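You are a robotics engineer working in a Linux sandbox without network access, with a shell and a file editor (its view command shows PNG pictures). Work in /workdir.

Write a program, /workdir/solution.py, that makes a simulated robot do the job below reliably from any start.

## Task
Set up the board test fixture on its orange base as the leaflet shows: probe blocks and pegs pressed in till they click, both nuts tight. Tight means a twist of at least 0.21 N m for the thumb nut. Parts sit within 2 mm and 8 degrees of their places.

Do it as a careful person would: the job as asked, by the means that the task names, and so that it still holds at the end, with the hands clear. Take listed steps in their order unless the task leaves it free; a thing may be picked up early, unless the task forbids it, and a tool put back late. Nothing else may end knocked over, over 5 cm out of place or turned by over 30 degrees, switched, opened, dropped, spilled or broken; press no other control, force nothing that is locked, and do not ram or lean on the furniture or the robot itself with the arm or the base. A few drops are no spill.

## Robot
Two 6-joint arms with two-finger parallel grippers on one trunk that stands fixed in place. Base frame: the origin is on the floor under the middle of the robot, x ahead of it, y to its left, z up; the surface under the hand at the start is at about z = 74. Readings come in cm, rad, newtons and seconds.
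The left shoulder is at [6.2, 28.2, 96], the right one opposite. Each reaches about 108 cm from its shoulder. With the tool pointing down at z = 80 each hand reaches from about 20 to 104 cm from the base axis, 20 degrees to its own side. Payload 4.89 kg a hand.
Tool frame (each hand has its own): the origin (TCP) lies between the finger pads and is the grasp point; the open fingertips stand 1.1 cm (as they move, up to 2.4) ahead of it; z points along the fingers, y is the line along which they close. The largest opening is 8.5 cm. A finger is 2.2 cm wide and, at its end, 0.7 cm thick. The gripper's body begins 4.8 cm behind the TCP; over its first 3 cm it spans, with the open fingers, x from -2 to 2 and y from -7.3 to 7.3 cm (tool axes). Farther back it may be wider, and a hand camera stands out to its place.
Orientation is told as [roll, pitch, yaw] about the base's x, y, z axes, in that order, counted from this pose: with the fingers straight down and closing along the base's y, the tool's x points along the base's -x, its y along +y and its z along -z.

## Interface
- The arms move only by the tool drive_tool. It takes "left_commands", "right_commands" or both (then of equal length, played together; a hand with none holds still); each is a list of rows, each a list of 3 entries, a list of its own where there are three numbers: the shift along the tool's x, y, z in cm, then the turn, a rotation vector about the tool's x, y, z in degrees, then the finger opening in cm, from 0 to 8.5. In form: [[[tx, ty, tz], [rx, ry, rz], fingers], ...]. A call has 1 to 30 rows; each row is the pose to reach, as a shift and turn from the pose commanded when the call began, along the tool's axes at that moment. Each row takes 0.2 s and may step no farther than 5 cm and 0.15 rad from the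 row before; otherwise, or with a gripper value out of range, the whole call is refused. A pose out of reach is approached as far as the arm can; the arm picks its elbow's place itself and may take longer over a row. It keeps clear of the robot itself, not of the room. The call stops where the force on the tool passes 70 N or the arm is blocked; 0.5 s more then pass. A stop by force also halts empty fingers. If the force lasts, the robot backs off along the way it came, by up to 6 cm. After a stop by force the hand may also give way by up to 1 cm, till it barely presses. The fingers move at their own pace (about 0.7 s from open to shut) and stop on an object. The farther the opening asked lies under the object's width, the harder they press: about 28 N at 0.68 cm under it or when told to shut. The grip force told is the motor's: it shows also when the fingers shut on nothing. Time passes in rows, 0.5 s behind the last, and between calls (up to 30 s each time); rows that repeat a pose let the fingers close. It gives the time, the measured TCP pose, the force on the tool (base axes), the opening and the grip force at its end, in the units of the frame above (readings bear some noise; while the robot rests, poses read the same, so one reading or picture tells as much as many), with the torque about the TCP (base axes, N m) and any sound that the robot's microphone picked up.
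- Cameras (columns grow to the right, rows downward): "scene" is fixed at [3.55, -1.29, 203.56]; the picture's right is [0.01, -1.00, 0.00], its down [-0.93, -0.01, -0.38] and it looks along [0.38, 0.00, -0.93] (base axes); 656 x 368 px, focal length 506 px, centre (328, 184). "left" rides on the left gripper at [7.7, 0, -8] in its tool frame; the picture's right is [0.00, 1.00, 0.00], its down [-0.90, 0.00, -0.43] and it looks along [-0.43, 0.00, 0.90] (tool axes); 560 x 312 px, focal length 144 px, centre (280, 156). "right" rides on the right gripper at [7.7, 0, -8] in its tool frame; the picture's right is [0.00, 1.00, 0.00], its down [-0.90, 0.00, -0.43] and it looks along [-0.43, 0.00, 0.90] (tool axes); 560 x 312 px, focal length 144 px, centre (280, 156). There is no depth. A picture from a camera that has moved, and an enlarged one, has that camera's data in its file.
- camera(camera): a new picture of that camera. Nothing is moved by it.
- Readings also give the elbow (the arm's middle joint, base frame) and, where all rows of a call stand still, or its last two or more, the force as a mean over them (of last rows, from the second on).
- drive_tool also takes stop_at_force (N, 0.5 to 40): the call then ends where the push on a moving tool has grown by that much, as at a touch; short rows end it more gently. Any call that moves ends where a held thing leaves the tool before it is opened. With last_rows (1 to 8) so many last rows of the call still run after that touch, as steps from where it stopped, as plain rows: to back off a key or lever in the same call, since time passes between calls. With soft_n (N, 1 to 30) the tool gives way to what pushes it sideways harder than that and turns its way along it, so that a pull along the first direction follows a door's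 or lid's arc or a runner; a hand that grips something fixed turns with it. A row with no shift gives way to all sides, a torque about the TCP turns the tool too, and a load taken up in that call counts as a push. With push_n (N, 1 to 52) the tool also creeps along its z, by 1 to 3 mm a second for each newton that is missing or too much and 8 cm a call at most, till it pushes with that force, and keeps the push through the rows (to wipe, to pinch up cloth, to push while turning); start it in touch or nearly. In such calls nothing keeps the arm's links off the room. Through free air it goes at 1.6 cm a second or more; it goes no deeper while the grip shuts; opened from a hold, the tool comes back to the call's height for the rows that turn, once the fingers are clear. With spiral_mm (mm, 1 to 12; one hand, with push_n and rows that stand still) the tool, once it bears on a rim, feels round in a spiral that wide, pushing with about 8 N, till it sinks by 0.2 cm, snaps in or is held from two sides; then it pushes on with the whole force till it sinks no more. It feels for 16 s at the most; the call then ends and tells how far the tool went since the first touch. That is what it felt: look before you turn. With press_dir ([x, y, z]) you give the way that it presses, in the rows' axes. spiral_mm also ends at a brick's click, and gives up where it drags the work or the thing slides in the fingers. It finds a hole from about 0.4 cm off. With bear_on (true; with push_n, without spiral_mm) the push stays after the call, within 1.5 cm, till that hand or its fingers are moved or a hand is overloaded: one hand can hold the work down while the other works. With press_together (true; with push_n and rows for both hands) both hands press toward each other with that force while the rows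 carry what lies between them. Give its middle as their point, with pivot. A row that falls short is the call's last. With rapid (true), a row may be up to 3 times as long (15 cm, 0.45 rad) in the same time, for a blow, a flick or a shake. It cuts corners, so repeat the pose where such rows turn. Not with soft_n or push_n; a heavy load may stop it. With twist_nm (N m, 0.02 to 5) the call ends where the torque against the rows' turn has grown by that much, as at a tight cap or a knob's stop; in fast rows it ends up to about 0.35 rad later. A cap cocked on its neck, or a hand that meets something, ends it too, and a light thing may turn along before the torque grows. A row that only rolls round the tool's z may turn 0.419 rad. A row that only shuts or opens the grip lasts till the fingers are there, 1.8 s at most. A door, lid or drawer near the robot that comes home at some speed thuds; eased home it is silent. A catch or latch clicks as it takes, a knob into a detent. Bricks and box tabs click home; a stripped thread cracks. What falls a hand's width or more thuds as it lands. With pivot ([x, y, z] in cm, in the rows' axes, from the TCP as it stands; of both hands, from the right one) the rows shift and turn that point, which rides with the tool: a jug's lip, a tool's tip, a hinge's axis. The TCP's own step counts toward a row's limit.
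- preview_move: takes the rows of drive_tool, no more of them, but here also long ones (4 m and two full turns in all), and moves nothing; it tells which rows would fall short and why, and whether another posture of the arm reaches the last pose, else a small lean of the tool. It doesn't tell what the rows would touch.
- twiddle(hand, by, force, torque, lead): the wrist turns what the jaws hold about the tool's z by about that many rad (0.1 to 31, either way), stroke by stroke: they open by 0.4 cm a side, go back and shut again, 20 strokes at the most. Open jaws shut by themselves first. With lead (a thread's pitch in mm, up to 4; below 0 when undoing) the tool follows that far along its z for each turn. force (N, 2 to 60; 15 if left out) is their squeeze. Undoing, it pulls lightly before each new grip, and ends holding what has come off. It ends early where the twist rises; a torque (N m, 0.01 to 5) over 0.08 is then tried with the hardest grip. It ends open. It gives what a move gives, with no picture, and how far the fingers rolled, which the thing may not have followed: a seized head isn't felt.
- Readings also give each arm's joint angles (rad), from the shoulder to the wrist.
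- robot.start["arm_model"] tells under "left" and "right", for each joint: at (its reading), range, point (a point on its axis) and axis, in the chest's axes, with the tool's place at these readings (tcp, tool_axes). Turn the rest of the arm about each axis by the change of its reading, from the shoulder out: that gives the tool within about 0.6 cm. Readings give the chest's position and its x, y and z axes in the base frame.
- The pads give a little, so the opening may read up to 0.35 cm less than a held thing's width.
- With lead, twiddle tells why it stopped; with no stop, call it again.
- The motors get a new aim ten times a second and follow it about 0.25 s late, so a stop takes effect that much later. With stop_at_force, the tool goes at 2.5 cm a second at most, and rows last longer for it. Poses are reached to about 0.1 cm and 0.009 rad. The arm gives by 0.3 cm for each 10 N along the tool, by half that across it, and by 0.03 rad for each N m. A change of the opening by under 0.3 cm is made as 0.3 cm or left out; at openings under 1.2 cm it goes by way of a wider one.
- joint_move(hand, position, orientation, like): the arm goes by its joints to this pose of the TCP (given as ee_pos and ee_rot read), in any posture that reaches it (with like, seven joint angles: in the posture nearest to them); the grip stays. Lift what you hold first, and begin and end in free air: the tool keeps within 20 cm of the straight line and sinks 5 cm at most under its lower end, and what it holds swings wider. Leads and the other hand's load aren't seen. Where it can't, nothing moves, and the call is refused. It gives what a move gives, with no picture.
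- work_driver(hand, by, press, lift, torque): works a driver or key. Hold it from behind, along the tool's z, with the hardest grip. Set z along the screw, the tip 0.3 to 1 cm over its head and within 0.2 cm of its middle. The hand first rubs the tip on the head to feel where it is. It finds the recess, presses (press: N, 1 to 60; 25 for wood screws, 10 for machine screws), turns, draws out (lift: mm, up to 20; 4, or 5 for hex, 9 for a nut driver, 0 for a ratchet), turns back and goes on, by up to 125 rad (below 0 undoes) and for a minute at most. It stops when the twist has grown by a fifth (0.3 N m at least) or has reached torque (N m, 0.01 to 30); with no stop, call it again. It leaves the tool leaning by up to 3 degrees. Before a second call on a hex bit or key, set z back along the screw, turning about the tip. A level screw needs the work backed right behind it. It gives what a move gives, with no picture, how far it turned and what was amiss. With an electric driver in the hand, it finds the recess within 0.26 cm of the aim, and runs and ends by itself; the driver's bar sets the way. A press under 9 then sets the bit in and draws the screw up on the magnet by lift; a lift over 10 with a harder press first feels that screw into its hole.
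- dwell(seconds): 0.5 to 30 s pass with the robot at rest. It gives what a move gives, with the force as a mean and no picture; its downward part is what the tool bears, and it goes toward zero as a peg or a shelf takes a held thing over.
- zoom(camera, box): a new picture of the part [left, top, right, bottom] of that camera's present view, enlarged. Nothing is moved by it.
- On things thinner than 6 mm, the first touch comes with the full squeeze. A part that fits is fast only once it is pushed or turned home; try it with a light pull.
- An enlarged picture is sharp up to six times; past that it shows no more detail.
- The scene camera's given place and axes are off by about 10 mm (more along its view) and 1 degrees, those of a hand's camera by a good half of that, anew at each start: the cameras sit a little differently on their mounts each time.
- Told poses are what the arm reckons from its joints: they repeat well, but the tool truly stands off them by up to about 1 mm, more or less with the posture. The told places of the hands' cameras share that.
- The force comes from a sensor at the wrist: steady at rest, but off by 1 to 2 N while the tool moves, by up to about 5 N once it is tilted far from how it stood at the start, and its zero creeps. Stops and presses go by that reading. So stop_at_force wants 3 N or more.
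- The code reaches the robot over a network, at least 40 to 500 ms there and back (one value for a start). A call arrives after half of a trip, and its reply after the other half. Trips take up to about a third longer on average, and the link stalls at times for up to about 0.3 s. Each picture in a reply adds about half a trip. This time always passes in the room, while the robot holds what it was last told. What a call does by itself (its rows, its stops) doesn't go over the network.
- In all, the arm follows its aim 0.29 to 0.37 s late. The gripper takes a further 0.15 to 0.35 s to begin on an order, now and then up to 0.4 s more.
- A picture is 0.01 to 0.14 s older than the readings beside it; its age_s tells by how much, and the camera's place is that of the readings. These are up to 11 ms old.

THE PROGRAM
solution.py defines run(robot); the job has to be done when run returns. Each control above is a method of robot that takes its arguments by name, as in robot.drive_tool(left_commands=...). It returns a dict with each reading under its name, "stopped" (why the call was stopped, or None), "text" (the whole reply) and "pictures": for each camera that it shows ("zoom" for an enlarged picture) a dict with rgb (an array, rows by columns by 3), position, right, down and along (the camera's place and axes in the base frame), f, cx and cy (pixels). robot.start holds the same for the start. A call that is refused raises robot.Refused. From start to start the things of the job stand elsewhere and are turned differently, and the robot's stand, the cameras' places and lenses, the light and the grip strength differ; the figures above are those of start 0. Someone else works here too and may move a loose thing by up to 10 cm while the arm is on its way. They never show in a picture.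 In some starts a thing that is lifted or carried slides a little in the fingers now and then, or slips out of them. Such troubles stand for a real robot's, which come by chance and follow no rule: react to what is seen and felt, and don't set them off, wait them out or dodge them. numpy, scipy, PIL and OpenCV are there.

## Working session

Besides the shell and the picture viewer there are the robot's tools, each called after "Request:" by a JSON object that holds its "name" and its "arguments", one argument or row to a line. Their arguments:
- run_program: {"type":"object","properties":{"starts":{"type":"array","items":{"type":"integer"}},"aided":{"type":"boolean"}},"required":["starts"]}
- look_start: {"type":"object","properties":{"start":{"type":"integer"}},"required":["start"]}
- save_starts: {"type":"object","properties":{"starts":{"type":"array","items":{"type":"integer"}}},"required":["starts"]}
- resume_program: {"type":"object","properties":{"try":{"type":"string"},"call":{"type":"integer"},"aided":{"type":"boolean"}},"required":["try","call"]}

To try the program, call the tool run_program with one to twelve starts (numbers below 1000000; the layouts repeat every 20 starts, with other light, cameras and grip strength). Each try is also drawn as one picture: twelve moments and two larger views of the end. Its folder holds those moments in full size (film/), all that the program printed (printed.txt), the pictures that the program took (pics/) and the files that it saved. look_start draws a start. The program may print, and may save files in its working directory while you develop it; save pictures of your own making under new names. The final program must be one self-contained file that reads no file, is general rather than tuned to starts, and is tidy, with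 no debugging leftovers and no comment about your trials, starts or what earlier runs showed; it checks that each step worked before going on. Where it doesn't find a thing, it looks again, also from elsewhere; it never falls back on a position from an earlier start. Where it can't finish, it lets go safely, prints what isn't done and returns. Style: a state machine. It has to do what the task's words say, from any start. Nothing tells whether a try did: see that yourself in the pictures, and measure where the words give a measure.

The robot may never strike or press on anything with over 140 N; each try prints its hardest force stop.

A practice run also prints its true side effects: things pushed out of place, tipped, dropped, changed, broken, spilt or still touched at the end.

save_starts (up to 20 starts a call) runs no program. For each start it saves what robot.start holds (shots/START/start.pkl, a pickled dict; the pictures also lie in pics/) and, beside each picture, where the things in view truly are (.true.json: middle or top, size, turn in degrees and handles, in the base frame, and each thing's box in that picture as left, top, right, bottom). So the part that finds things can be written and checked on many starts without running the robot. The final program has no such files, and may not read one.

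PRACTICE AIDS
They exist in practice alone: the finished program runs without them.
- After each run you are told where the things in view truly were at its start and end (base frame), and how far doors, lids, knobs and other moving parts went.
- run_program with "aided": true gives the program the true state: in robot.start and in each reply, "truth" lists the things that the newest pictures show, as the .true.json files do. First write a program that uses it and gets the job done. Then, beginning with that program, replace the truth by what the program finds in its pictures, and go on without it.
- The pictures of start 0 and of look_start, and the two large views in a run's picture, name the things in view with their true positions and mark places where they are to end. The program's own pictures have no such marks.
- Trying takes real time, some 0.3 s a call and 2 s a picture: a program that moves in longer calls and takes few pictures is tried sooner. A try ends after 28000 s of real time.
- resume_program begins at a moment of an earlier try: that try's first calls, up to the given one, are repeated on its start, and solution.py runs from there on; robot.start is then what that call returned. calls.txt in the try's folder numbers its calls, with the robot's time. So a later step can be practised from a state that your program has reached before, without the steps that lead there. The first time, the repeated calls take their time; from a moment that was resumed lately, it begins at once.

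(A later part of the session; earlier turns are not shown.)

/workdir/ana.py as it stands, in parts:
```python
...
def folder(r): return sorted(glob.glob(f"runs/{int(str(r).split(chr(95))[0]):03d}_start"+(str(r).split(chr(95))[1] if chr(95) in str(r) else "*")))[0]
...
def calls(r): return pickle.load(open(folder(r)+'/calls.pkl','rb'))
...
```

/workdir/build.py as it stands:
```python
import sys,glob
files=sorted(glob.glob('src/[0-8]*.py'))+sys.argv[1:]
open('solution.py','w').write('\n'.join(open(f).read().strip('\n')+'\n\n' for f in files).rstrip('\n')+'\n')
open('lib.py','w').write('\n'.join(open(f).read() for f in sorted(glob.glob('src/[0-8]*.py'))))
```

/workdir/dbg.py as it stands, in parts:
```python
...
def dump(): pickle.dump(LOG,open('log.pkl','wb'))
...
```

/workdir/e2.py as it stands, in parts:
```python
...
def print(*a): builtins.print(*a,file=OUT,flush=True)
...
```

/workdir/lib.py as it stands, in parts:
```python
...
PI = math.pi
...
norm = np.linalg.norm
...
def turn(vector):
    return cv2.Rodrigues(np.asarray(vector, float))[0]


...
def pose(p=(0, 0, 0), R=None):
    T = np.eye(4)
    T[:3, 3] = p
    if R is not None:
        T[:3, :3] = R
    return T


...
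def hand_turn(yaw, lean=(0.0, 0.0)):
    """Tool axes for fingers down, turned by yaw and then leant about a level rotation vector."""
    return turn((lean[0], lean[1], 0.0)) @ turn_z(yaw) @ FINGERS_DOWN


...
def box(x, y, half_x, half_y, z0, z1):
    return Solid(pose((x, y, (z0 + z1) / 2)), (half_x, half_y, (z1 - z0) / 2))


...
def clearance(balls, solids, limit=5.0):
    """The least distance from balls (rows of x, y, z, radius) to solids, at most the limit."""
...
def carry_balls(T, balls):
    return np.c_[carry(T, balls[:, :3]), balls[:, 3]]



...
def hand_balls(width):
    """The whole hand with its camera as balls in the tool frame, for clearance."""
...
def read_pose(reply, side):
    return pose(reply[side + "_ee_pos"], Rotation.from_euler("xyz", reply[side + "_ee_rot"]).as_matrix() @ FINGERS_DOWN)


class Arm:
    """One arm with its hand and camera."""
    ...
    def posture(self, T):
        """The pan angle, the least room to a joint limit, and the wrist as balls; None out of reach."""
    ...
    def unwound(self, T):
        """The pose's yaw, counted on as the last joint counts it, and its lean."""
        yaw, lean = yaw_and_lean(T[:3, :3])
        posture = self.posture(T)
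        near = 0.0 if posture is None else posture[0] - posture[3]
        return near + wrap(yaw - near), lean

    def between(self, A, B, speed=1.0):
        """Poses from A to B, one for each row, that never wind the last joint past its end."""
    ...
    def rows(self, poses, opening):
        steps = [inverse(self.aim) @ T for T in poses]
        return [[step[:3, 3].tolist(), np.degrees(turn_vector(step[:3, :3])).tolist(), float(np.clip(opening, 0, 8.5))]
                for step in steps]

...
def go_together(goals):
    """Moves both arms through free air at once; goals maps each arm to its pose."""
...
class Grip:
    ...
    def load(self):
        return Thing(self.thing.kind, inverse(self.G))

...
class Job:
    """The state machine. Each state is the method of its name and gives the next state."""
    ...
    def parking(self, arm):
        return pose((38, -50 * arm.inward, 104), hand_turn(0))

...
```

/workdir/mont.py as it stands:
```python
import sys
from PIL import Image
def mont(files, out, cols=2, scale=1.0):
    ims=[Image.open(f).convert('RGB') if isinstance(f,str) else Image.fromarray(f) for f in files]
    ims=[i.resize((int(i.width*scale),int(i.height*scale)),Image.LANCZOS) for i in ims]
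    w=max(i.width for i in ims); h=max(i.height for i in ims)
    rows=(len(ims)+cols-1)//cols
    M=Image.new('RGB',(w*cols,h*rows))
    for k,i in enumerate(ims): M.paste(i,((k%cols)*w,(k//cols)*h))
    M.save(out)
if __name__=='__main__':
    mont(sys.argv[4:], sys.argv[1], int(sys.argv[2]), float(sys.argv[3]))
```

View /workdir/start0/pics/000_scene.png

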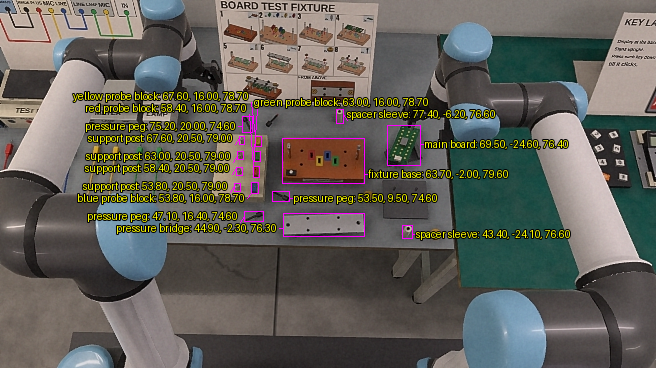

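```bash
cd /workdir && grep -n -B22 -A3 'fell short' runs/020_start2/log.txt | head -60 | cut -c1-220; echo ......; grep -n -B16 -A3 -m1 'fell short' runs/020_start9/log.txt | cut -c1-220; sed -n 376,381p runs/020_start9/calls.txt | cut -c1-300
```

```text
540-      #347 twiddle 0 {'hand': 'right', 'by': 5.0, 'lead': 1.0, 'torque': 0.3, 'force': 60} t=919 r p=[51.35 -3.1  86.26] F=[-0.2 -0.3 -0.7] Mz=0.00 w=4.16 g=0 fingers rolled: 1.78|strokes: 4|stopped: the twist at the
541-      #348 drive_tool 5  t=921 r p=[51.16 -3.06 86.29] F=[-0.1 -0.2 -0.4] Mz=0.00 w=4.16 g=0 
542-      #349 twiddle 0 {'hand': 'right', 'by': 1.5, 'lead': 1.0, 'torque': 0.3, 'force': 60} t=940 r p=[51.35 -3.02 86.29] F=[-0.2 -0.1 -0.7] Mz=0.01 w=4.20 g=0 fingers rolled: 1.501|strokes: 3
543-      #350 drive_tool 12  t=944 r p=[51.21 -3.09 86.28] F=[-0.1  0.1 -0.2] Mz=0.00 w=4.20 g=0 
544-      #351 twiddle 0 {'hand': 'right', 'by': 5.0, 'lead': 1.0, 'torque': 0.3, 'force': 60} t=988 r p=[51.39 -3.08 86.26] F=[-0.7  0.2 -0.4] Mz=0.02 w=4.20 g=0 fingers rolled: 4.992|strokes: 6
545-      #352 drive_tool 17  t=992 r p=[51.1  -3.04 86.26] F=[-0.2  0.5 -0.3] Mz=0.02 w=4.20 g=0 
546-      #353 drive_tool 1  t=993 r p=[51.21 -3.07 86.26] F=[-0.5  0.4 -0.2] Mz=0.01 w=4.20 g=0 
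547-      #354 twiddle 0 {'hand': 'right', 'by': 5.0, 'lead': 1.0, 'torque': 0.3, 'force': 60} t=1009 r p=[51.2  -3.19 86.28] F=[-0.5  0.1 -0.5] Mz=0.02 w=4.16 g=0 fingers rolled: 0.489|strokes: 2|stopped: the twist at t
548-      #355 drive_tool 4  t=1011 r p=[51.21 -3.08 86.26] F=[ 0.3  0.3 -0.1] Mz=0.02 w=4.16 g=0 
549-      #356 twiddle 0 {'hand': 'right', 'by': 1.5, 'lead': 1.0, 'torque': 0.3, 'force': 60} t=1028 r p=[51.25 -3.09 86.27] F=[-0.3  0.3 -0.3] Mz=0.02 w=4.16 g=0 fingers rolled: 0.96|strokes: 2|stopped: the twist at th
550-      #357 drive_tool 3  t=1029 r p=[51.26 -3.08 89.85] F=[-0.4  0.  -0.1] Mz=0.00 w=4.16 g=0 
551-== check [nut 13] t=1029 cpu=33 call=357
552-      #358 pic 83 right
553-    misfit: 0.11588024402008562 nut [51.14 -2.99 84.9 ] yaw 174.6 tilt 0.0 score 0.80
554-== choose [peg 14] t=1029 cpu=33 call=358
555-    plan: True right peg at [36.06  4.49 74.56] tilt 30 w 1.4 open 2.6 cost 0.48 final True [64.44 -2.68 84.8 ]
556-== locate [peg 14] t=1029 cpu=33 call=358
557-      #359 drive_tool 7  t=1032 r p=[38.18 -2.53 86.9 ] F=[ 0.   0.3 -0.2] Mz=0.03 w=4.16 g=0 
558-      #360 pic 84 right
559-    refit: True peg [33.55  4.56 74.87] yaw -0.1 tilt 83.0 score 0.67
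560-    plan: True right peg at [36.03  4.56 74.56] tilt 30 w 1.4 open 2.6 cost 0.37 final True [64.44 -2.68 84.8 ]
561-      #361 drive_tool 10  t=1036 r p=[30.32  4.55 81.49] F=[ 1.2 -0.7  1.3] Mz=0.13 w=2.56 g=0 
562:!! locate: the right arm fell short of its aim
563-== recover [peg 14] t=1036 cpu=34 call=361
564-      #362 dwell 0 {'seconds': 1.0} t=1037 r p=[30.32  4.55 81.5 ] F=[ 1.2 -0.8  1.5] Mz=0.14 w=2.56 g=0 
565-      #363 drive_tool 1  t=1038 r p=[30.32  4.55 81.49] F=[ 1.  -0.8  1.2] Mz=0.14 w=2.56 g=0 
--
694-      #451 pic 113 right
695-      #452 drive_tool 3  t=1184 l p=[55.15 23.01 97.95] F=[-0.3  0.1  0.1] Mz=-0.01 w=3.00 g=0 
696-      #453 pic 114 left
697-      #454 pic 115 right
698-      #455 drive_tool 3  t=1185 l p=[42.14 23.06 97.93] F=[ 0.2  0.3 -0.1] Mz=-0.01 w=3.00 g=0 
699-      #456 pic 116 left
700-      #457 pic 117 right
701-    follow_base: True [60.33 -4.   77.2 ] yaw 174.4 tilt 0.0
702-    take_stock: 
703-        tray [53.78 13.3  77.9 ] yaw -6.3 tilt 0.0 0.88
704-        plate [ 46.36 -29.17  74.8 ] yaw -27.1 tilt 0.0 0.72
705-        peg [41.38 10.36 74.87] yaw 113.9 tilt 83.0 0.71
706-        peg [33.51  4.53 74.87] yaw -0.3 tilt 83.0 0.69
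707-== choose [peg 16] t=1185 cpu=51 call=457
708-    plan: True right peg at [36.    4.52 74.56] tilt 30 w 1.4 open 2.6 cost 0.43 final True [56.47 -2.01 84.8 ]
709-== locate [peg 16] t=1185 cpu=52 call=457
710-      #458 drive_tool 9  t=1196 l p=[ 38.04  50.03 104.01] F=[-0.4  0.2 -0.2] Mz=-0.01 w=3.00 g=0 
711-      #459 drive_tool 6  t=1199 r p=[38.01 -2.53 86.85] F=[-0.4 -0.1 -0.2] Mz=0.01 w=3.00 g=0 
712-      #460 pic 118 right
713-    refit: True peg [33.54  4.55 74.87] yaw -0.0 tilt 83.0 score 0.66
714-    plan: True right peg at [36.03  4.55 74.56] tilt 30 w 1.4 open 2.6 cost 0.37 final True [56.47 -2.01 84.8 ]
715-      #461 drive_tool 10  t=1202 r p=[30.29  4.53 81.46] F=[ 0.9 -1.   1.5] Mz=0.16 w=2.60 g=0 
716:!! locate: the right arm fell short of its aim
717-== recover [peg 16] t=1202 cpu=53 call=461
718-      #462 dwell 0 {'seconds': 1.0} t=1204 r p=[30.3   4.53 81.47] F=[ 1.  -1.   1.6] Mz=0.16 w=2.60 g=0 
719-      #463 drive_tool 1  t=1205 r p=[30.3   4.53 81.47] F=[ 0.9 -1.   1.6] Mz=0.17 w=2.60 g=0 
--
734-      #477 pic 126 right
735-      #478 drive_tool 3  t=1221 r p=[ 59.08 -14.8   98.96] F=[-0.6 -0.4 -0.2] Mz=0.01 w=2.60 g=0 
736-      #479 pic 127 left
737-      #480 pic 128 right
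738-      #481 drive_tool 3  t=1223 r p=[ 45.96 -14.97  98.93] F=[-0.2  0.1  0.3] Mz=0.01 w=2.60 g=0 
739-      #482 pic 129 left
......
575-      #370 drive_tool 8  t=1001 r p=[52.12  7.11 90.48] F=[-0.7  0.1  0. ] Mz=0.00 w=0.00 g=34 
576-      #371 drive_tool 1  t=1002 r p=[52.1   7.1  89.37] F=[-1.5 -0.3 -0.1] Mz=0.02 w=0.00 g=35 
577-      #372 drive_tool 16 {'stop_at_force': 24} t=1006 r p=[52.14  7.18 87.17] F=[-0.1 -0.2 15.6] Mz=0.02 w=0.00 g=33 heard: snap
578-      #373 drive_tool 2  t=1007 r p=[52.06  7.07 90.78] F=[-0.7  0.  -0.9] Mz=0.00 w=0.00 g=34 
579-== check [peg 14] t=1007 cpu=33 call=373
580-      #374 drive_tool 1  t=1009 r p=[52.08  7.08 90.77] F=[-1.  -0.1 -1. ] Mz=0.00 w=2.99 g=0 
581-      #375 pic 86 right
582-    misfit: 0.07787790554967573 peg [52.12  7.12 84.72] yaw -90.1 tilt 0.0 score 0.40
583-== choose [peg 15] t=1009 cpu=33 call=375
584-    plan: True right peg at [53.37 40.05 74.56] tilt 30 w 1.4 open 2.6 cost 0.57 final True [55.32  7.12 84.8 ]
585-== locate [peg 15] t=1009 cpu=34 call=375
586-      #376 drive_tool 9  t=1012 r p=[54.37 32.85 86.88] F=[-0.9  0.3 -0.3] Mz=0.01 w=2.99 g=0 
587-      #377 pic 87 right
588-    refit: True peg [50.97 40.48 74.87] yaw -7.6 tilt 83.0 score 0.69
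589-    plan: True right peg at [53.43 40.16 74.56] tilt 30 w 1.4 open 2.6 cost 0.37 final True [55.32  7.12 84.8 ]
590-      #378 drive_tool 10  t=1015 r p=[48.68 39.8  86.82] F=[-2.3 -0.7  0.1] Mz=0.14 w=2.60 g=0 
591:!! locate: the right arm fell short of its aim
592-== recover [peg 15] t=1015 cpu=35 call=378
593-      #379 dwell 0 {'seconds': 1.0} t=1017 r p=[48.69 39.79 86.81] F=[-2.  -0.2  0.2] Mz=0.08 w=2.60 g=0 
594-      #380 drive_tool 1  t=1018 r p=[48.69 39.79 86.81] F=[-1.8 -0.5  0.2] Mz=0.12 w=2.60 g=0 
376 1012.4 s drive_tool
377 1012.6 s zoom
378 1015.3 s drive_tool
379 1017.1 s dwell
380 1018.1 s drive_tool
381 1019.3 s drive_tool
```

```bash
cd /workdir && python - <<'E'
from ana import *
C=calls('20_2')
for c in C:
    if c['n'] in (359,360,361,460,461): print(c['n'],c['text'][:1500].split('truth')[0]); print()
s=pickle.load(open('runs/020_start2/start.pkl','rb'))
print(s['arm_model']['right'])
E
```

```text
359 clock: 1032.5
left_ee_pos: [37.74, 49.87, 104.09]
left_ee_rot: [0.001, -0.004, 0.003]
left_wrist_force: [0.5, 0.5, 0.2]
left_ft_torque: [-0.04, 0.09, -0.02]
left_width: 2.16
left_grasp_force: 0.0
left_joint angles: [-0.667, -0.466, 0.0, 2.183, 1.723, 1.571, -0.663]
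left_elbow: [-8.6, 29.7, 134.0]
right_ee_pos: [38.18, -2.53, 86.9]
right_ee_rot: [-0.002, 0.002, 0.005]
right_wrist_force: [0.0, 0.3, -0.2]
right_ft_torque: [-0.02, 0.01, 0.03]
right_width: 4.16
right_grasp_force: 0.0
right_joint angles: [0.62, 0.237, 0.0, 2.065, 2.3, 1.571, 0.614]
right_elbow: [13.72, -35.61, 137.3]
right joints allow a turn about the tool's z of: [2.443, -3.665]
chest position: [-0.01, -0.02, 96.01]
chest axes: [[1.0, 0.0, -0.0001], [0.0, 1.0, 0.0], [0.0001, 0.0, 1.0]]

360 5.96 times; it has an f, cx and cy of its own

361 clock: 1035.8
left_ee_pos: [37.74, 49.88, 104.1]
left_ee_rot: [0.003, -0.006, 0.003]
left_wrist_force: [-0.1, 0.2, 0.0]
left_ft_torque: [-0.02, -0.01, -0.02]
left_width: 2.16
left_grasp_force: 0.1
left_joint angles: [-0.667, -0.466, 0.0, 2.183, 1.723, 1.571, -0.663]
left_elbow: [-8.6, 29.7, 134.0]
right_ee_pos: [30.32, 4.55, 81.49]
right_ee_rot: [0.004, -0.929, -0.002]
right_wrist_force: [1.2, -0.7, 1.3]
right_ft_torque: [0.09, 0.2, 0.13]
right_width: 2.56
right_grasp_force: 0.1
right_joint angles: [1.175, 0.667, 0.0, 2.225, 3.37, 2.402, 0.962]
right_elbow: [15.5, -17.49, 129.41]
right hand out of reach, approached as far as the arm can: row 10 (row 10: the arm would meet the robot's body; short by 2.8 cm and 0.0 rad)
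right joints allow a turn about the tool's z of: [0.0, 0.0]
chest position: [-0.01, -0.02, 96.01]
chest axes: [[1.0, 0.0, 0.0], [0.0, 1.0, 0.0], [0.0, 0.0, 1.0]]

460 5.96 times; it has an f, cx and cy of its own

461 clock: 1202.3
left_ee_pos: [38.07, 50.04, 104.0]
left_ee_rot: [0.002, 0.002, 0.001]
left_wrist_force: [-0.4, 0.0, 0.3]
left_ft_torque: [0.03, -0.05, -0.01]
left_width: 3.0
left_grasp_force: 0.0
left_joint angles: [-0.66, -0.449, 0.0, 2.175, 1.726, 1.574, -0.658]
left_elbow: [-8.1, 30.2, 134.3]
right_ee_pos: [30.29, 4.53, 81.46]
right_ee_rot: [0.004, -0.92, -0.004]
right_wrist_force: [0.9, -1.0, 1.5]
right_ft_torque: [0.11, 0.2, 0.16]
right_width: 2.6
right_grasp_force: 0.0
right_joint angles: [1.173, 0.661, 0.0, 2.227, 3.36, 2.395, 0.967]
right_elbow: [15.51, -17.69, 129.5]
right hand out of reach, approached as far as the arm can: row 10 (row 10: the arm would meet the robot's body; short by 2.8 cm and 0.0 rad)
right joints allow a turn about the tool's z of: [0.0, 0.0]
chest position: [-0.01, -0.02, 96.01]
chest axes: [[1.0, 0.0, 0.0], [0.0, 1.0, 0.0], [0.0, 0.0, 1.0]]

{'at': [-0.0007, 0.39933, 0.0, 1.42506, 1.82422, 1.57097, -0.00122], 'range': [[-2.96706, 2.96706], [-1.65806, 1.95477], [0.0, 0.0], [0.03491, 2.86234], [-1.15192, 4.76475], [-2.96706, 2.96706], [-3.05433, 3.05433]], 'point': [[6.0, -42.0, 0.0], [6.01, -28.2, 0.0], [6.01, -28.2, 0.0], [22.53, -41.31, 39.16], [60.47, -41.34, 29.32], [60.48, -28.64, 29.32], [70.48, -28.65, 19.32]], 'axis': [[0.0, 0.0, 1.0], [0.0007, 1.0, 0.0], [0.0, 0.0, 0.0], [0.0007, 1.0, 0.0], [-0.0007, -1.0, 0.0], [-1.0, 0.0007, 0.0002], [-0.0002, -0.0003, -1.0]], 'slides': [False, False, False, False, False, False, False], 'tcp': [70.48, -28.65, 5.11], 'tool_axes': [[-1.0, -0.0004, 0.0002], [-0.0004, 1.0, -0.0003], [-0.0002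, -0.0003, -1.0]]}
```

```bash
cd /workdir && cat > x10.py <<'E'

import pickle
def run(robot):
    job = Job(robot); L, R = job.arms
    go_together({L: job.parking(L), R: pose((52, -5, 95), hand_turn(0))})
    rng = np.random.default_rng(0); out = []
    while len(out) < 500:
        tilt = rng.choice([0, 0.5, 0.8, 1.0]); yaw = rng.uniform(-PI, PI); s = rng.choice([-1, 1])
        T = pose((rng.uniform(25, 70), rng.uniform(-45, 48), rng.uniform(75, 92)), hand_turn(yaw) @ turn((0, s * tilt, 0)))
        p = R.posture(T)
        if p is None or p[1] < 0.05: continue
        if p[2][:, 0].min() > 25 and p[2][:, 1].max() < 20 and rng.random() < 0.9: continue
        poses = R.between(R.aim, T, 3.0)
        rep = robot.preview_move(right_commands=R.rows(poses, 3.0))
        out.append((T, len(poses), rep['text'], {k: v for k, v in rep.items() if k not in ('text', 'pictures')}))
    pickle.dump((out, robot.start), open('prev.pkl', 'wb'))
E
python build.py x10.py
```

```text
(no output)
```

Request:
{"name": "run_program", "arguments": {
  "starts": [0]
}}

```text
start 0: the program ran to its end; ended at 62 s after 501 calls; force stops 0; side effects: none; picture: runs/021_start0/film.png
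truly, at the start (base frame, cm): fixture base middle [63.7, -2.0, 79.6], turned -90.0 degrees; support post middle [53.8, 20.5, 79.0], turned -90.0 degrees; support post middle [58.4, 20.5, 79.0], turned -90.0 degrees; support post middle [63.0, 20.5, 79.0], turned -90.0 degrees; support post middle [67.6, 20.5, 79.0], turned -90.0 degrees; main board middle [69.5, -24.6, 76.4], turned 158.0 degrees; pressure bridge middle [44.9, -2.3, 76.3], turned -87.0 degrees; spacer sleeve middle [77.4, -6.2, 76.6], turned -59.0 degrees; spacer sleeve middle [43.4, -24.1, 76.6], turned 101.0 degrees; blue probe block middle [53.8, 16.0, 78.7], turned -90.0 degrees; red probe block middle [58.4, 16.0, 78.7], turned -90.0 degrees; green probe block middle [63.0, 16.0, 78.7], turned -90.0 degrees; yellow probe block middle [67.6, 16.0, 78.7], turned -90.0 degrees; pressure peg middle [53.5, 9.5, 74.6], turned 61.0 degrees; pressure peg middle [47.1, 16.4, 74.6], turned 114.0 degrees; pressure peg middle [75.2, 20.0, 74.6], turned -150.0 degrees
truly, at the end (base frame, cm): fixture base middle [63.7, -2.0, 79.6], turned -90.0 degrees; support post middle [53.8, 20.5, 79.0], turned -90.0 degrees; support post middle [58.4, 20.5, 79.0], turned -90.0 degrees; support post middle [63.0, 20.5, 79.0], turned -90.0 degrees; support post middle [67.6, 20.5, 79.0], turned -90.0 degrees; main board middle [69.5, -24.6, 76.4], turned 158.0 degrees; pressure bridge middle [44.9, -2.3, 76.3], turned -87.0 degrees; spacer sleeve middle [77.4, -6.2, 76.6], turned -59.0 degrees; spacer sleeve middle [43.4, -24.1, 76.6], turned 101.0 degrees; blue probe block middle [53.8, 16.0, 78.7], turned -90.0 degrees; red probe block middle [58.4, 16.0, 78.7], turned -90.0 degrees; green probe block middle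 [63.0, 16.0, 78.7], turned -90.0 degrees; yellow probe block middle [67.6, 16.0, 78.7], turned -90.0 degrees; pressure peg middle [53.5, 9.5, 74.6], turned 61.0 degrees; pressure peg middle [47.1, 16.4, 74.6], turned 114.0 degrees; pressure peg middle [75.2, 20.0, 74.6], turned -150.0 degrees
```

```bash
cd /workdir && python - <<'E'
from ana import *
import re,collections
out,start=pickle.load(open('runs/021_start0/prev.pkl','rb'))
class Rb: pass
rb=Rb(); rb.start=start
R=Arm(rb,'right')
print(out[0][2],out[0][3])
cnt=collections.Counter()
rows=[]
for T,n,text,d in out:
    m=re.search(r'row %d: ([^;]*);'%n,text)
    why=m.group(1) if m else ('other rows' if 'row' in text and 'short' in text else 'ok')
    cnt[why]+=1
    rows.append((why,T,R.posture(T)[2],text))
print(cnt)
for w in cnt:
    print(w, [r[3][:400] for r in rows if r[0]==w][0])
pickle.dump(rows,open('/tmp/rows.pkl','wb'))
E
```

```text
every row is in reach {'stopped': None, 'every row is in reach': ''}
Counter({'ok': 417, 'other rows': 30, 'the arm would meet the other arm': 22, 'joint 6 at its end (1 is at the shoulder)': 19, "the arm would meet the robot's body": 12})
ok every row is in reach
the arm would meet the other arm right hand would fall short: row 4 (row 4: the arm would meet the other arm; short by 4.2 cm and 0.087 rad; no clear posture reaches the last pose from here; it does with the tool turned by [-0.367, 0.367, 0.0] rad about the base axes)
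joint 6 at its end (1 is at the shoulder) right hand would fall short: row 9 (row 9: joint 6 at its end (1 is at the shoulder); short by 0.1 cm and 0.227 rad; another posture of the arm reaches the last pose)
other rows right hand would fall short: row 10, 11 (row 10: joint 6 at its end (1 is at the shoulder); short by 0.4 cm and 0.733 rad; another posture of the arm reaches the last pose)
the arm would meet the robot's body right hand would fall short: row 7 (row 7: the arm would meet the robot's body; short by 4.1 cm and 0.244 rad; no clear posture reaches the last pose from here; it does with the tool turned by [0.07, 0.279, 0.436] rad about the base axes)
```

```bash
cd /workdir && python - <<'E'
from ana import *
import re,collections
rows=pickle.load(open('/tmp/rows.pkl','rb'))
def cls(t):
    return 'body' if "robot's body" in t else 'arm' if 'other arm' in t else 'j6' if 'joint 6' in t else 'ok' if 'every row' in t else 'misc'
import itertools
print(collections.Counter(cls(r[3]) for r in rows))
for r in rows:
    if cls(r[3])=='misc': print(r[1][:3,3],r[3][:200])
def rep(solids,name):
    for c in ('ok','body','arm'):
        v=np.array([clearance(np.vstack([r[2],carry_balls(r[1],hand_balls(3.0))]),solids,30) for r in rows if cls(r[3])==c])
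        print(name,c,np.sort(v)[:14].round(1) if c=='ok' else np.sort(v)[-8:].round(1), (v<0.5).sum(),len(v))
rep([box(-6,0,15,36,0,110)],'body')
rep([box(20,60,28,24,96,150)],'arm')
for r in rows:
    if cls(r[3]) in('body',): print(cls(r[3]),r[1][:3,3],r[1][:3,2],r[2][0,:3],r[2][3,:3],r[2][6,:3],re.search('short by ([0-9.]+)',r[3]).group(1))
for r in rows:
    if cls(r[3]) in('arm',): print(cls(r[3]),r[1][:3,3],r[1][:3,2],r[2][0,:3],r[2][3,:3],r[2][6,:3],re.search('short by ([0-9.]+)',r[3]).group(1))
E
```

```text
Counter({'ok': 417, 'j6': 36, 'arm': 34, 'body': 13})
body ok [-8.8 -6.1 -6.  -5.6 -5.6 -5.3 -5.2 -4.4 -3.9 -2.9 -2.1 -1.6 -1.3 -0.9] 18 417
body body [-0.9 -0.7  0.5  3.   7.  10.6 12.6 13.6] 7 13
body arm [ 8.2  8.3  8.9 10.5 17.2 19.  19.1 19.7] 16 34
arm ok [-14.2  -9.7  -8.9  -8.6  -8.5  -8.2  -7.3  -7.1  -7.   -6.8  -6.4  -6.3  -6.2  -5.9] 57 417
arm body [30. 30. 30. 30. 30. 30. 30. 30.] 0 13
arm arm [ 5.   7.9  7.9  8.   8.3  8.4 11.2 12.6] 21 34
body [ 30.85 -33.33  90.45] [ 0.2   0.82 -0.54] [ 26.07 -53.13 103.53] [ 23.35 -47.37 111.25] [ 11.23 -53.08 111.25] 4.1
body [ 35.69 -36.8   75.89] [ 0.48 -0.53 -0.7 ] [ 23.99 -23.98  92.75] [ 15.29 -26.04  88.27] [ 18.38 -39.08  88.27] 1.7
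body [ 49.78 -42.42  78.52] [ 0.79  0.29 -0.54] [ 30.65 -49.38  91.6 ] [ 24.87 -42.95  86.56] [ 14.9  -51.9   86.56] 4.0
body [ 32.93 -17.32  91.98] [ 0.2   0.82 -0.54] [ 28.07 -37.09 105.06] [ 19.24 -33.2  107.67] [ 13.83 -45.46 107.67] 1.5
body [ 26.92 -37.08  83.18] [ 0.33 -0.77 -0.54] [ 18.96 -18.34  96.25] [ 10.65 -23.44  98.51] [ 17.66 -34.86  98.51] 1.0
body [29.78 28.62 78.06] [ 0.5   0.67 -0.54] [17.6  12.31 91.13] [15.2   7.39 82.76] [27.24  1.51 82.76] 3.7
body [ 25.44 -38.08  89.06] [ 0.27 -0.67 -0.7 ] [ 18.98 -21.97 105.92] [  9.77 -25.87 106.12] [ 15.   -38.21 106.12] 1.3
body [ 25.32 -29.67  84.24] [ 0.  0. -1.] [ 25.32 -29.67 108.44] [ 15.33 -29.11 108.44] [ 14.58 -42.49 108.44] 0.3
body [ 29.5  -33.29  88.2 ] [-0.14  0.83 -0.54] [ 32.77 -53.39 101.28] [ 28.97 -48.79 109.31] [ 18.63 -57.31 109.31] 1.3
body [ 31.43 -16.7   75.83] [ 0.47  0.12 -0.88] [ 20.17 -19.49  97.07] [ 12.34 -23.58  92.38] [ 18.55 -35.46  92.38] 0.8
body [ 27.58 -43.9   85.91] [ 0.16  0.83 -0.54] [ 23.68 -63.89  98.98] [ 22.65 -58.3  107.22] [  9.47 -60.74 107.22] 2.0
body [30.03 -9.13 77.93] [ 0.56  0.45 -0.7 ] [ 16.52 -20.03  94.79] [ 10.52 -23.64  87.64] [ 17.44 -35.12  87.64] 1.5
body [27.66  8.94 77.14] [ 0.56  0.45 -0.7 ] [14.15 -1.96 94.  ] [10.48 -8.15 87.06] [ 22.01 -14.98  87.06] 1.0
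arm [28.78 32.44 88.38] [ 0.34  0.34 -0.88] [ 20.48  24.33 109.62] [ 16.9   16.15 105.1 ] [ 29.17  10.77 105.1 ] 4.2
arm [29.17  8.82 78.35] [ 0.18 -0.7  -0.7 ] [24.89 25.65 95.21] [ 21.36  18.59 101.36] [ 33.34  12.59 101.36] 1.1
arm [33.22 45.36 90.26] [ 0.71 -0.08 -0.7 ] [ 15.96  47.21 107.12] [ 13.41  37.66 105.56] [ 26.36  34.21 105.56] 13.1
arm [32.82 25.88 89.53] [ 0.63 -0.56 -0.54] [ 17.53  39.33 102.6 ] [ 15.    31.26 107.94] [ 27.78  27.24 107.94] 6.9
arm [42.78 28.47 82.9 ] [ 0.84  0.09 -0.54] [22.53 26.32 95.98] [19.27 19.19 89.76] [31.45 13.62 89.76] 4.3
arm [31.37 29.49 79.15] [ 0.69  0.48 -0.54] [14.6  17.94 92.22] [12.4  12.2  84.33] [24.92  7.41 84.33] 3.3
arm [31.   32.45 86.68] [ 0.47  0.1  -0.88] [ 19.66  29.98 107.91] [ 16.19  21.05 105.02] [ 28.67  16.19 105.02] 2.4
arm [26.83 46.42 76.28] [ 0.  0. -1.] [ 26.83  46.42 100.48] [ 23.12  37.12 100.48] [ 35.57  32.16 100.48] 7.7
arm [31.23 30.15 80.65] [ 0.71  0.07 -0.7 ] [13.94 28.55 97.51] [11.18 19.66 93.82] [23.97 15.68 93.82] 0.9
arm [26.61 30.59 80.73] [ 0.82 -0.18 -0.54] [ 6.73 35.02 93.8 ] [ 4.9  25.2  94.34] [18.08 22.74 94.34] 2.4
arm [33.74 45.69 84.78] [ 0.84  0.06 -0.54] [13.43 44.14 97.86] [11.28 35.4  93.48] [24.29 32.2  93.48] 2.9
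arm [25.32 25.94 91.34] [ 0.56  0.62 -0.54] [ 11.67  10.82 104.41] [ 9.66  5.51 96.18] [22.2   0.77 96.18] 4.1
arm [29.26 18.66 83.36] [ 0.45 -0.71 -0.54] [18.25 35.8  96.44] [ 15.95  29.   103.4 ] [ 28.64  24.7  103.4 ] 3.2
arm [31.08 21.88 80.2 ] [ 0.48 -0.04 -0.88] [ 19.51  22.75 101.43] [15.59 13.72 99.67] [27.88  8.38 99.67] 2.4
arm [34.38 14.98 76.79] [ 0.38 -0.75 -0.54] [25.31 33.21 89.86] [22.37 26.71 96.88] [34.58 21.19 96.88] 3.4
arm [27.18 24.16 81.07] [ 0.71  0.07 -0.7 ] [ 9.91 22.38 97.93] [ 7.41 13.35 94.42] [20.33  9.78 94.42] 6.8
arm [29.96  8.88 90.19] [ 0.73 -0.41 -0.54] [ 12.18  18.82 103.26] [  9.14   9.7  106.05] [ 21.85   5.46 106.05] 1.7
arm [28.43 25.26 82.39] [ 0.47  0.1  -0.88] [ 17.1   22.76 103.63] [ 13.6   13.85 100.71] [ 26.07   8.94 100.71] 3.9
arm [34.05 46.5  79.98] [ 0.84  0.01 -0.54] [13.68 46.35 93.05] [11.47 37.26 89.51] [24.5  34.09 89.51] 2.7
arm [54.69 31.26 84.54] [ 0.6  -0.39 -0.7 ] [ 40.13  40.71 101.4 ] [ 34.98  32.14 101.75] [ 46.46  25.23 101.75] 1.6
arm [56.45 37.54 86.91] [ 0.81 -0.23 -0.54] [36.83 43.   99.98] [32.33 34.69 96.69] [44.11 28.3  96.69] 2.7
arm [39.26 42.26 78.59] [ 0.  0. -1.] [ 39.26  42.26 102.8 ] [ 34.25  33.6  102.8 ] [ 45.85  26.89 102.8 ] 3.9
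arm [25.66 44.78 84.99] [ 0.  0. -1.] [ 25.66  44.78 109.19] [ 22.01  35.46 109.19] [ 34.48  30.57 109.19] 3.6
arm [31.72 35.97 85.45] [ 0.71 -0.12 -0.7 ] [ 14.6   38.83 102.31] [ 11.93  29.24 101.22] [ 24.84  25.65 101.22] 1.3
arm [45.39 26.48 83.9 ] [ 0.66 -0.53 -0.54] [29.52 39.24 96.98] [ 25.51  30.74 100.41] [ 37.63  25.02 100.41] 0.8
arm [42.5  29.17 89.  ] [ 0.84 -0.05 -0.54] [ 22.16  30.3  102.08] [18.71 22.16 97.4 ] [31.04 16.92 97.4 ] 0.6
arm [43.74 33.84 86.86] [ 0.7  -0.46 -0.54] [26.75 45.07 99.94] [ 23.17  36.21 102.89] [ 35.6   31.19 102.89] 4.3
arm [41.42 42.38 84.79] [ 0.63  0.56 -0.54] [26.13 28.93 97.86] [23.6  23.82 89.65] [35.62 17.88 89.65] 1.6
arm [31.11 23.5  76.33] [ 0.71 -0.09 -0.7 ] [13.88 25.67 93.19] [10.85 16.33 91.29] [23.6  12.19 91.29] 8.6
arm [30.59  5.34 83.14] [ 0.52 -0.49 -0.7 ] [ 17.9   17.19 100.  ] [ 14.01   8.53 103.16] [ 26.24   3.04 103.16] 0.8
arm [30.12 35.9  75.43] [ 0.84  0.02 -0.54] [ 9.76 35.34 88.51] [ 7.7  26.24 84.92] [20.78 23.28 84.92] 4.8
arm [31.87 40.01 90.74] [ 0.77  0.34 -0.54] [ 13.26  31.73 103.81] [11.31 24.94 96.73] [24.19 21.24 96.73] 1.5
arm [32.79 16.51 79.05] [ 0.46 -0.55 -0.7 ] [21.58 29.76 95.91] [ 18.07  21.41 100.15] [ 30.43  16.22 100.15] 0.6
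arm [39.2  41.97 86.83] [ 0.  0. -1.] [ 39.2   41.97 111.03] [ 34.19  33.32 111.03] [ 45.78  26.6  111.03] 3.6
```

```bash
cd /workdir && python - <<'E'
from ana import *
import re,collections
rows=pickle.load(open('/tmp/rows.pkl','rb'))
out,start=pickle.load(open('runs/021_start0/prev.pkl','rb'))
class Rb: pass
rb=Rb(); rb.start=start
R=Arm(rb,'right'); A=pose((52,-5,95),hand_turn(0))
k=0
for r in rows:
    if 'joint 6' in r[3]:
        ps=R.between(A,r[1],3.0)
        ro=[R.posture(T) for T in ps]
        k+=1
        if k<14: print(np.array([p[3] if p else np.nan for p in ro]), r[3][28:110])
E
```

```text
[ 0.07 -0.32 -0.7  -1.08 -1.46 -1.84 -2.22 -2.6  -2.98]  row 9 (row 9: joint 6 at its end (1 is at the shoulder); short by 0.1 cm and 0.22
[ 0.16 -0.13 -0.43 -0.73 -1.03 -1.33 -1.64 -1.96 -2.28 -2.61 -2.94]  row 10, 11 (row 10: joint 6 at its end (1 is at the shoulder); short by 0.4 cm an
[ 0.13 -0.2  -0.53 -0.87 -1.21 -1.55 -1.9  -2.25 -2.61 -2.96]  row 10 (row 10: joint 6 at its end (1 is at the shoulder); short by 0.1 cm and 0.
[ 0.17 -0.11 -0.4  -0.69 -1.   -1.31 -1.62 -1.95 -2.29 -2.65]  row 10 (row 10: joint 6 at its end (1 is at the shoulder); short by 0.2 cm and 0.
[ 0.11 -0.23 -0.57 -0.91 -1.26 -1.6  -1.94 -2.28 -2.62 -2.96]  row 10 (row 10: joint 6 at its end (1 is at the shoulder); short by 0.1 cm and 0.
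[ 0.17 -0.11 -0.4  -0.69 -0.99 -1.29 -1.6  -1.92 -2.25 -2.58]  row 9, 10 (row 9: joint 6 at its end (1 is at the shoulder); short by 1.0 cm and 
[ 0.11 -0.23 -0.57 -0.92 -1.26 -1.6  -1.95 -2.29 -2.64 -2.99]  row 10 (row 10: joint 6 at its end (1 is at the shoulder); short by 0.2 cm and 0.
[ 0.18 -0.09 -0.36 -0.63 -0.91 -1.2  -1.48 -1.78 -2.08 -2.38 -2.69]  row 10, 11 (row 10: joint 6 at its end (1 is at the shoulder); short by 0.5 cm an
[ 0.18 -0.08 -0.34 -0.6  -0.85 -1.11 -1.36 -1.6  -1.85 -2.09]  row 10 (row 10: joint 6 at its end (1 is at the shoulder); short by 0.6 cm and 0.
[ 0.13 -0.18 -0.5  -0.83 -1.15 -1.49 -1.83 -2.17]  row 8 (row 8: joint 6 at its end (1 is at the shoulder); short by 1.1 cm and 1.04
[ 0.18 -0.08 -0.35 -0.63 -0.9  -1.19 -1.48 -1.78 -2.09 -2.4  -2.72]  row 10, 11 (row 10: joint 6 at its end (1 is at the shoulder); short by 0.7 cm an
[ 0.04 -0.38 -0.8  -1.22 -1.64 -2.06 -2.49 -2.93]  row 8 (row 8: joint 6 at its end (1 is at the shoulder); short by 0.1 cm and 0.27
[ 0.14 -0.16 -0.46 -0.77 -1.07 -1.38 -1.69 -2.   -2.32 -2.64 -2.97]  row 10, 11 (row 10: joint 6 at its end (1 is at the shoulder); short by 0.4 cm an
```

```bash
cd /workdir && python - <<'E'
from ana import *
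import re,collections
rows=pickle.load(open('/tmp/rows.pkl','rb'))
out,start=pickle.load(open('runs/021_start0/prev.pkl','rb'))
class Rb: pass
rb=Rb(); rb.start=start
R=Arm(rb,'right'); A=pose((52,-5,95),hand_turn(0))
print([round(abs(R.unwound(r[1])[0]-R.unwound(A)[0]),2) for r in rows if 'joint 6' in r[3]])
for run in ('20_2','20_4','20_11'):
  rb.start=pickle.load(open(folder(run)+'/start.pkl','rb'))
  for side in ('left','right'):
    a=Arm(rb,side); e=[]
    for c in calls(run):
        if side+'_joint angles' in c:
            p=a.posture(read_pose(c,side))
            if p: e.append(p[3]-c[side+'_joint angles'][6])
    print(run,side,np.abs(e).max())
def cls(t):
    return 'body' if "robot's body" in t else 'arm' if 'other arm' in t else 'j6' if 'joint 6' in t else 'ok' if 'every row' in t else 'misc'
solids=[box(-9,0,20,36,0,130),box(13,51,33,30,84,160)]
for c in ('ok','body','arm'):
    v=[(clearance(r[2],solids,30), norm((r[2][6,:3]-R.root)[:2])) for r in rows if cls(r[3])==c]
    bad=[(a<0.5 or b<21) for a,b in v]
    print(c,sum(bad),len(v),[np.round(x,1) for x,b in zip(v,bad) if not b] if c!='ok' else '')
E
```

```text
[3.52, 3.6, 3.15, 3.17, 3.42, 3.65, 3.33, 3.49, 3.14, 3.23, 3.67, 3.14, 3.79, 3.45, 3.95, 3.22, 3.94, 3.46, 3.34, 3.32, 3.5, 3.44, 3.96, 3.21, 3.7, 3.7, 3.72, 3.67, 3.43, 3.41, 3.28, 3.5, 4.13, 3.65, 3.48, 3.34]
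20_2 left 4.875795454241789
20_2 right 0.0034933901908408525
20_4 left 4.481058455245872
20_4 right 0.0021658297136646293
20_11 left 5.437109630501709
20_11 right 0.0022757987166107663
ok 220 417 
body 13 13 []
arm 34 34 []
```

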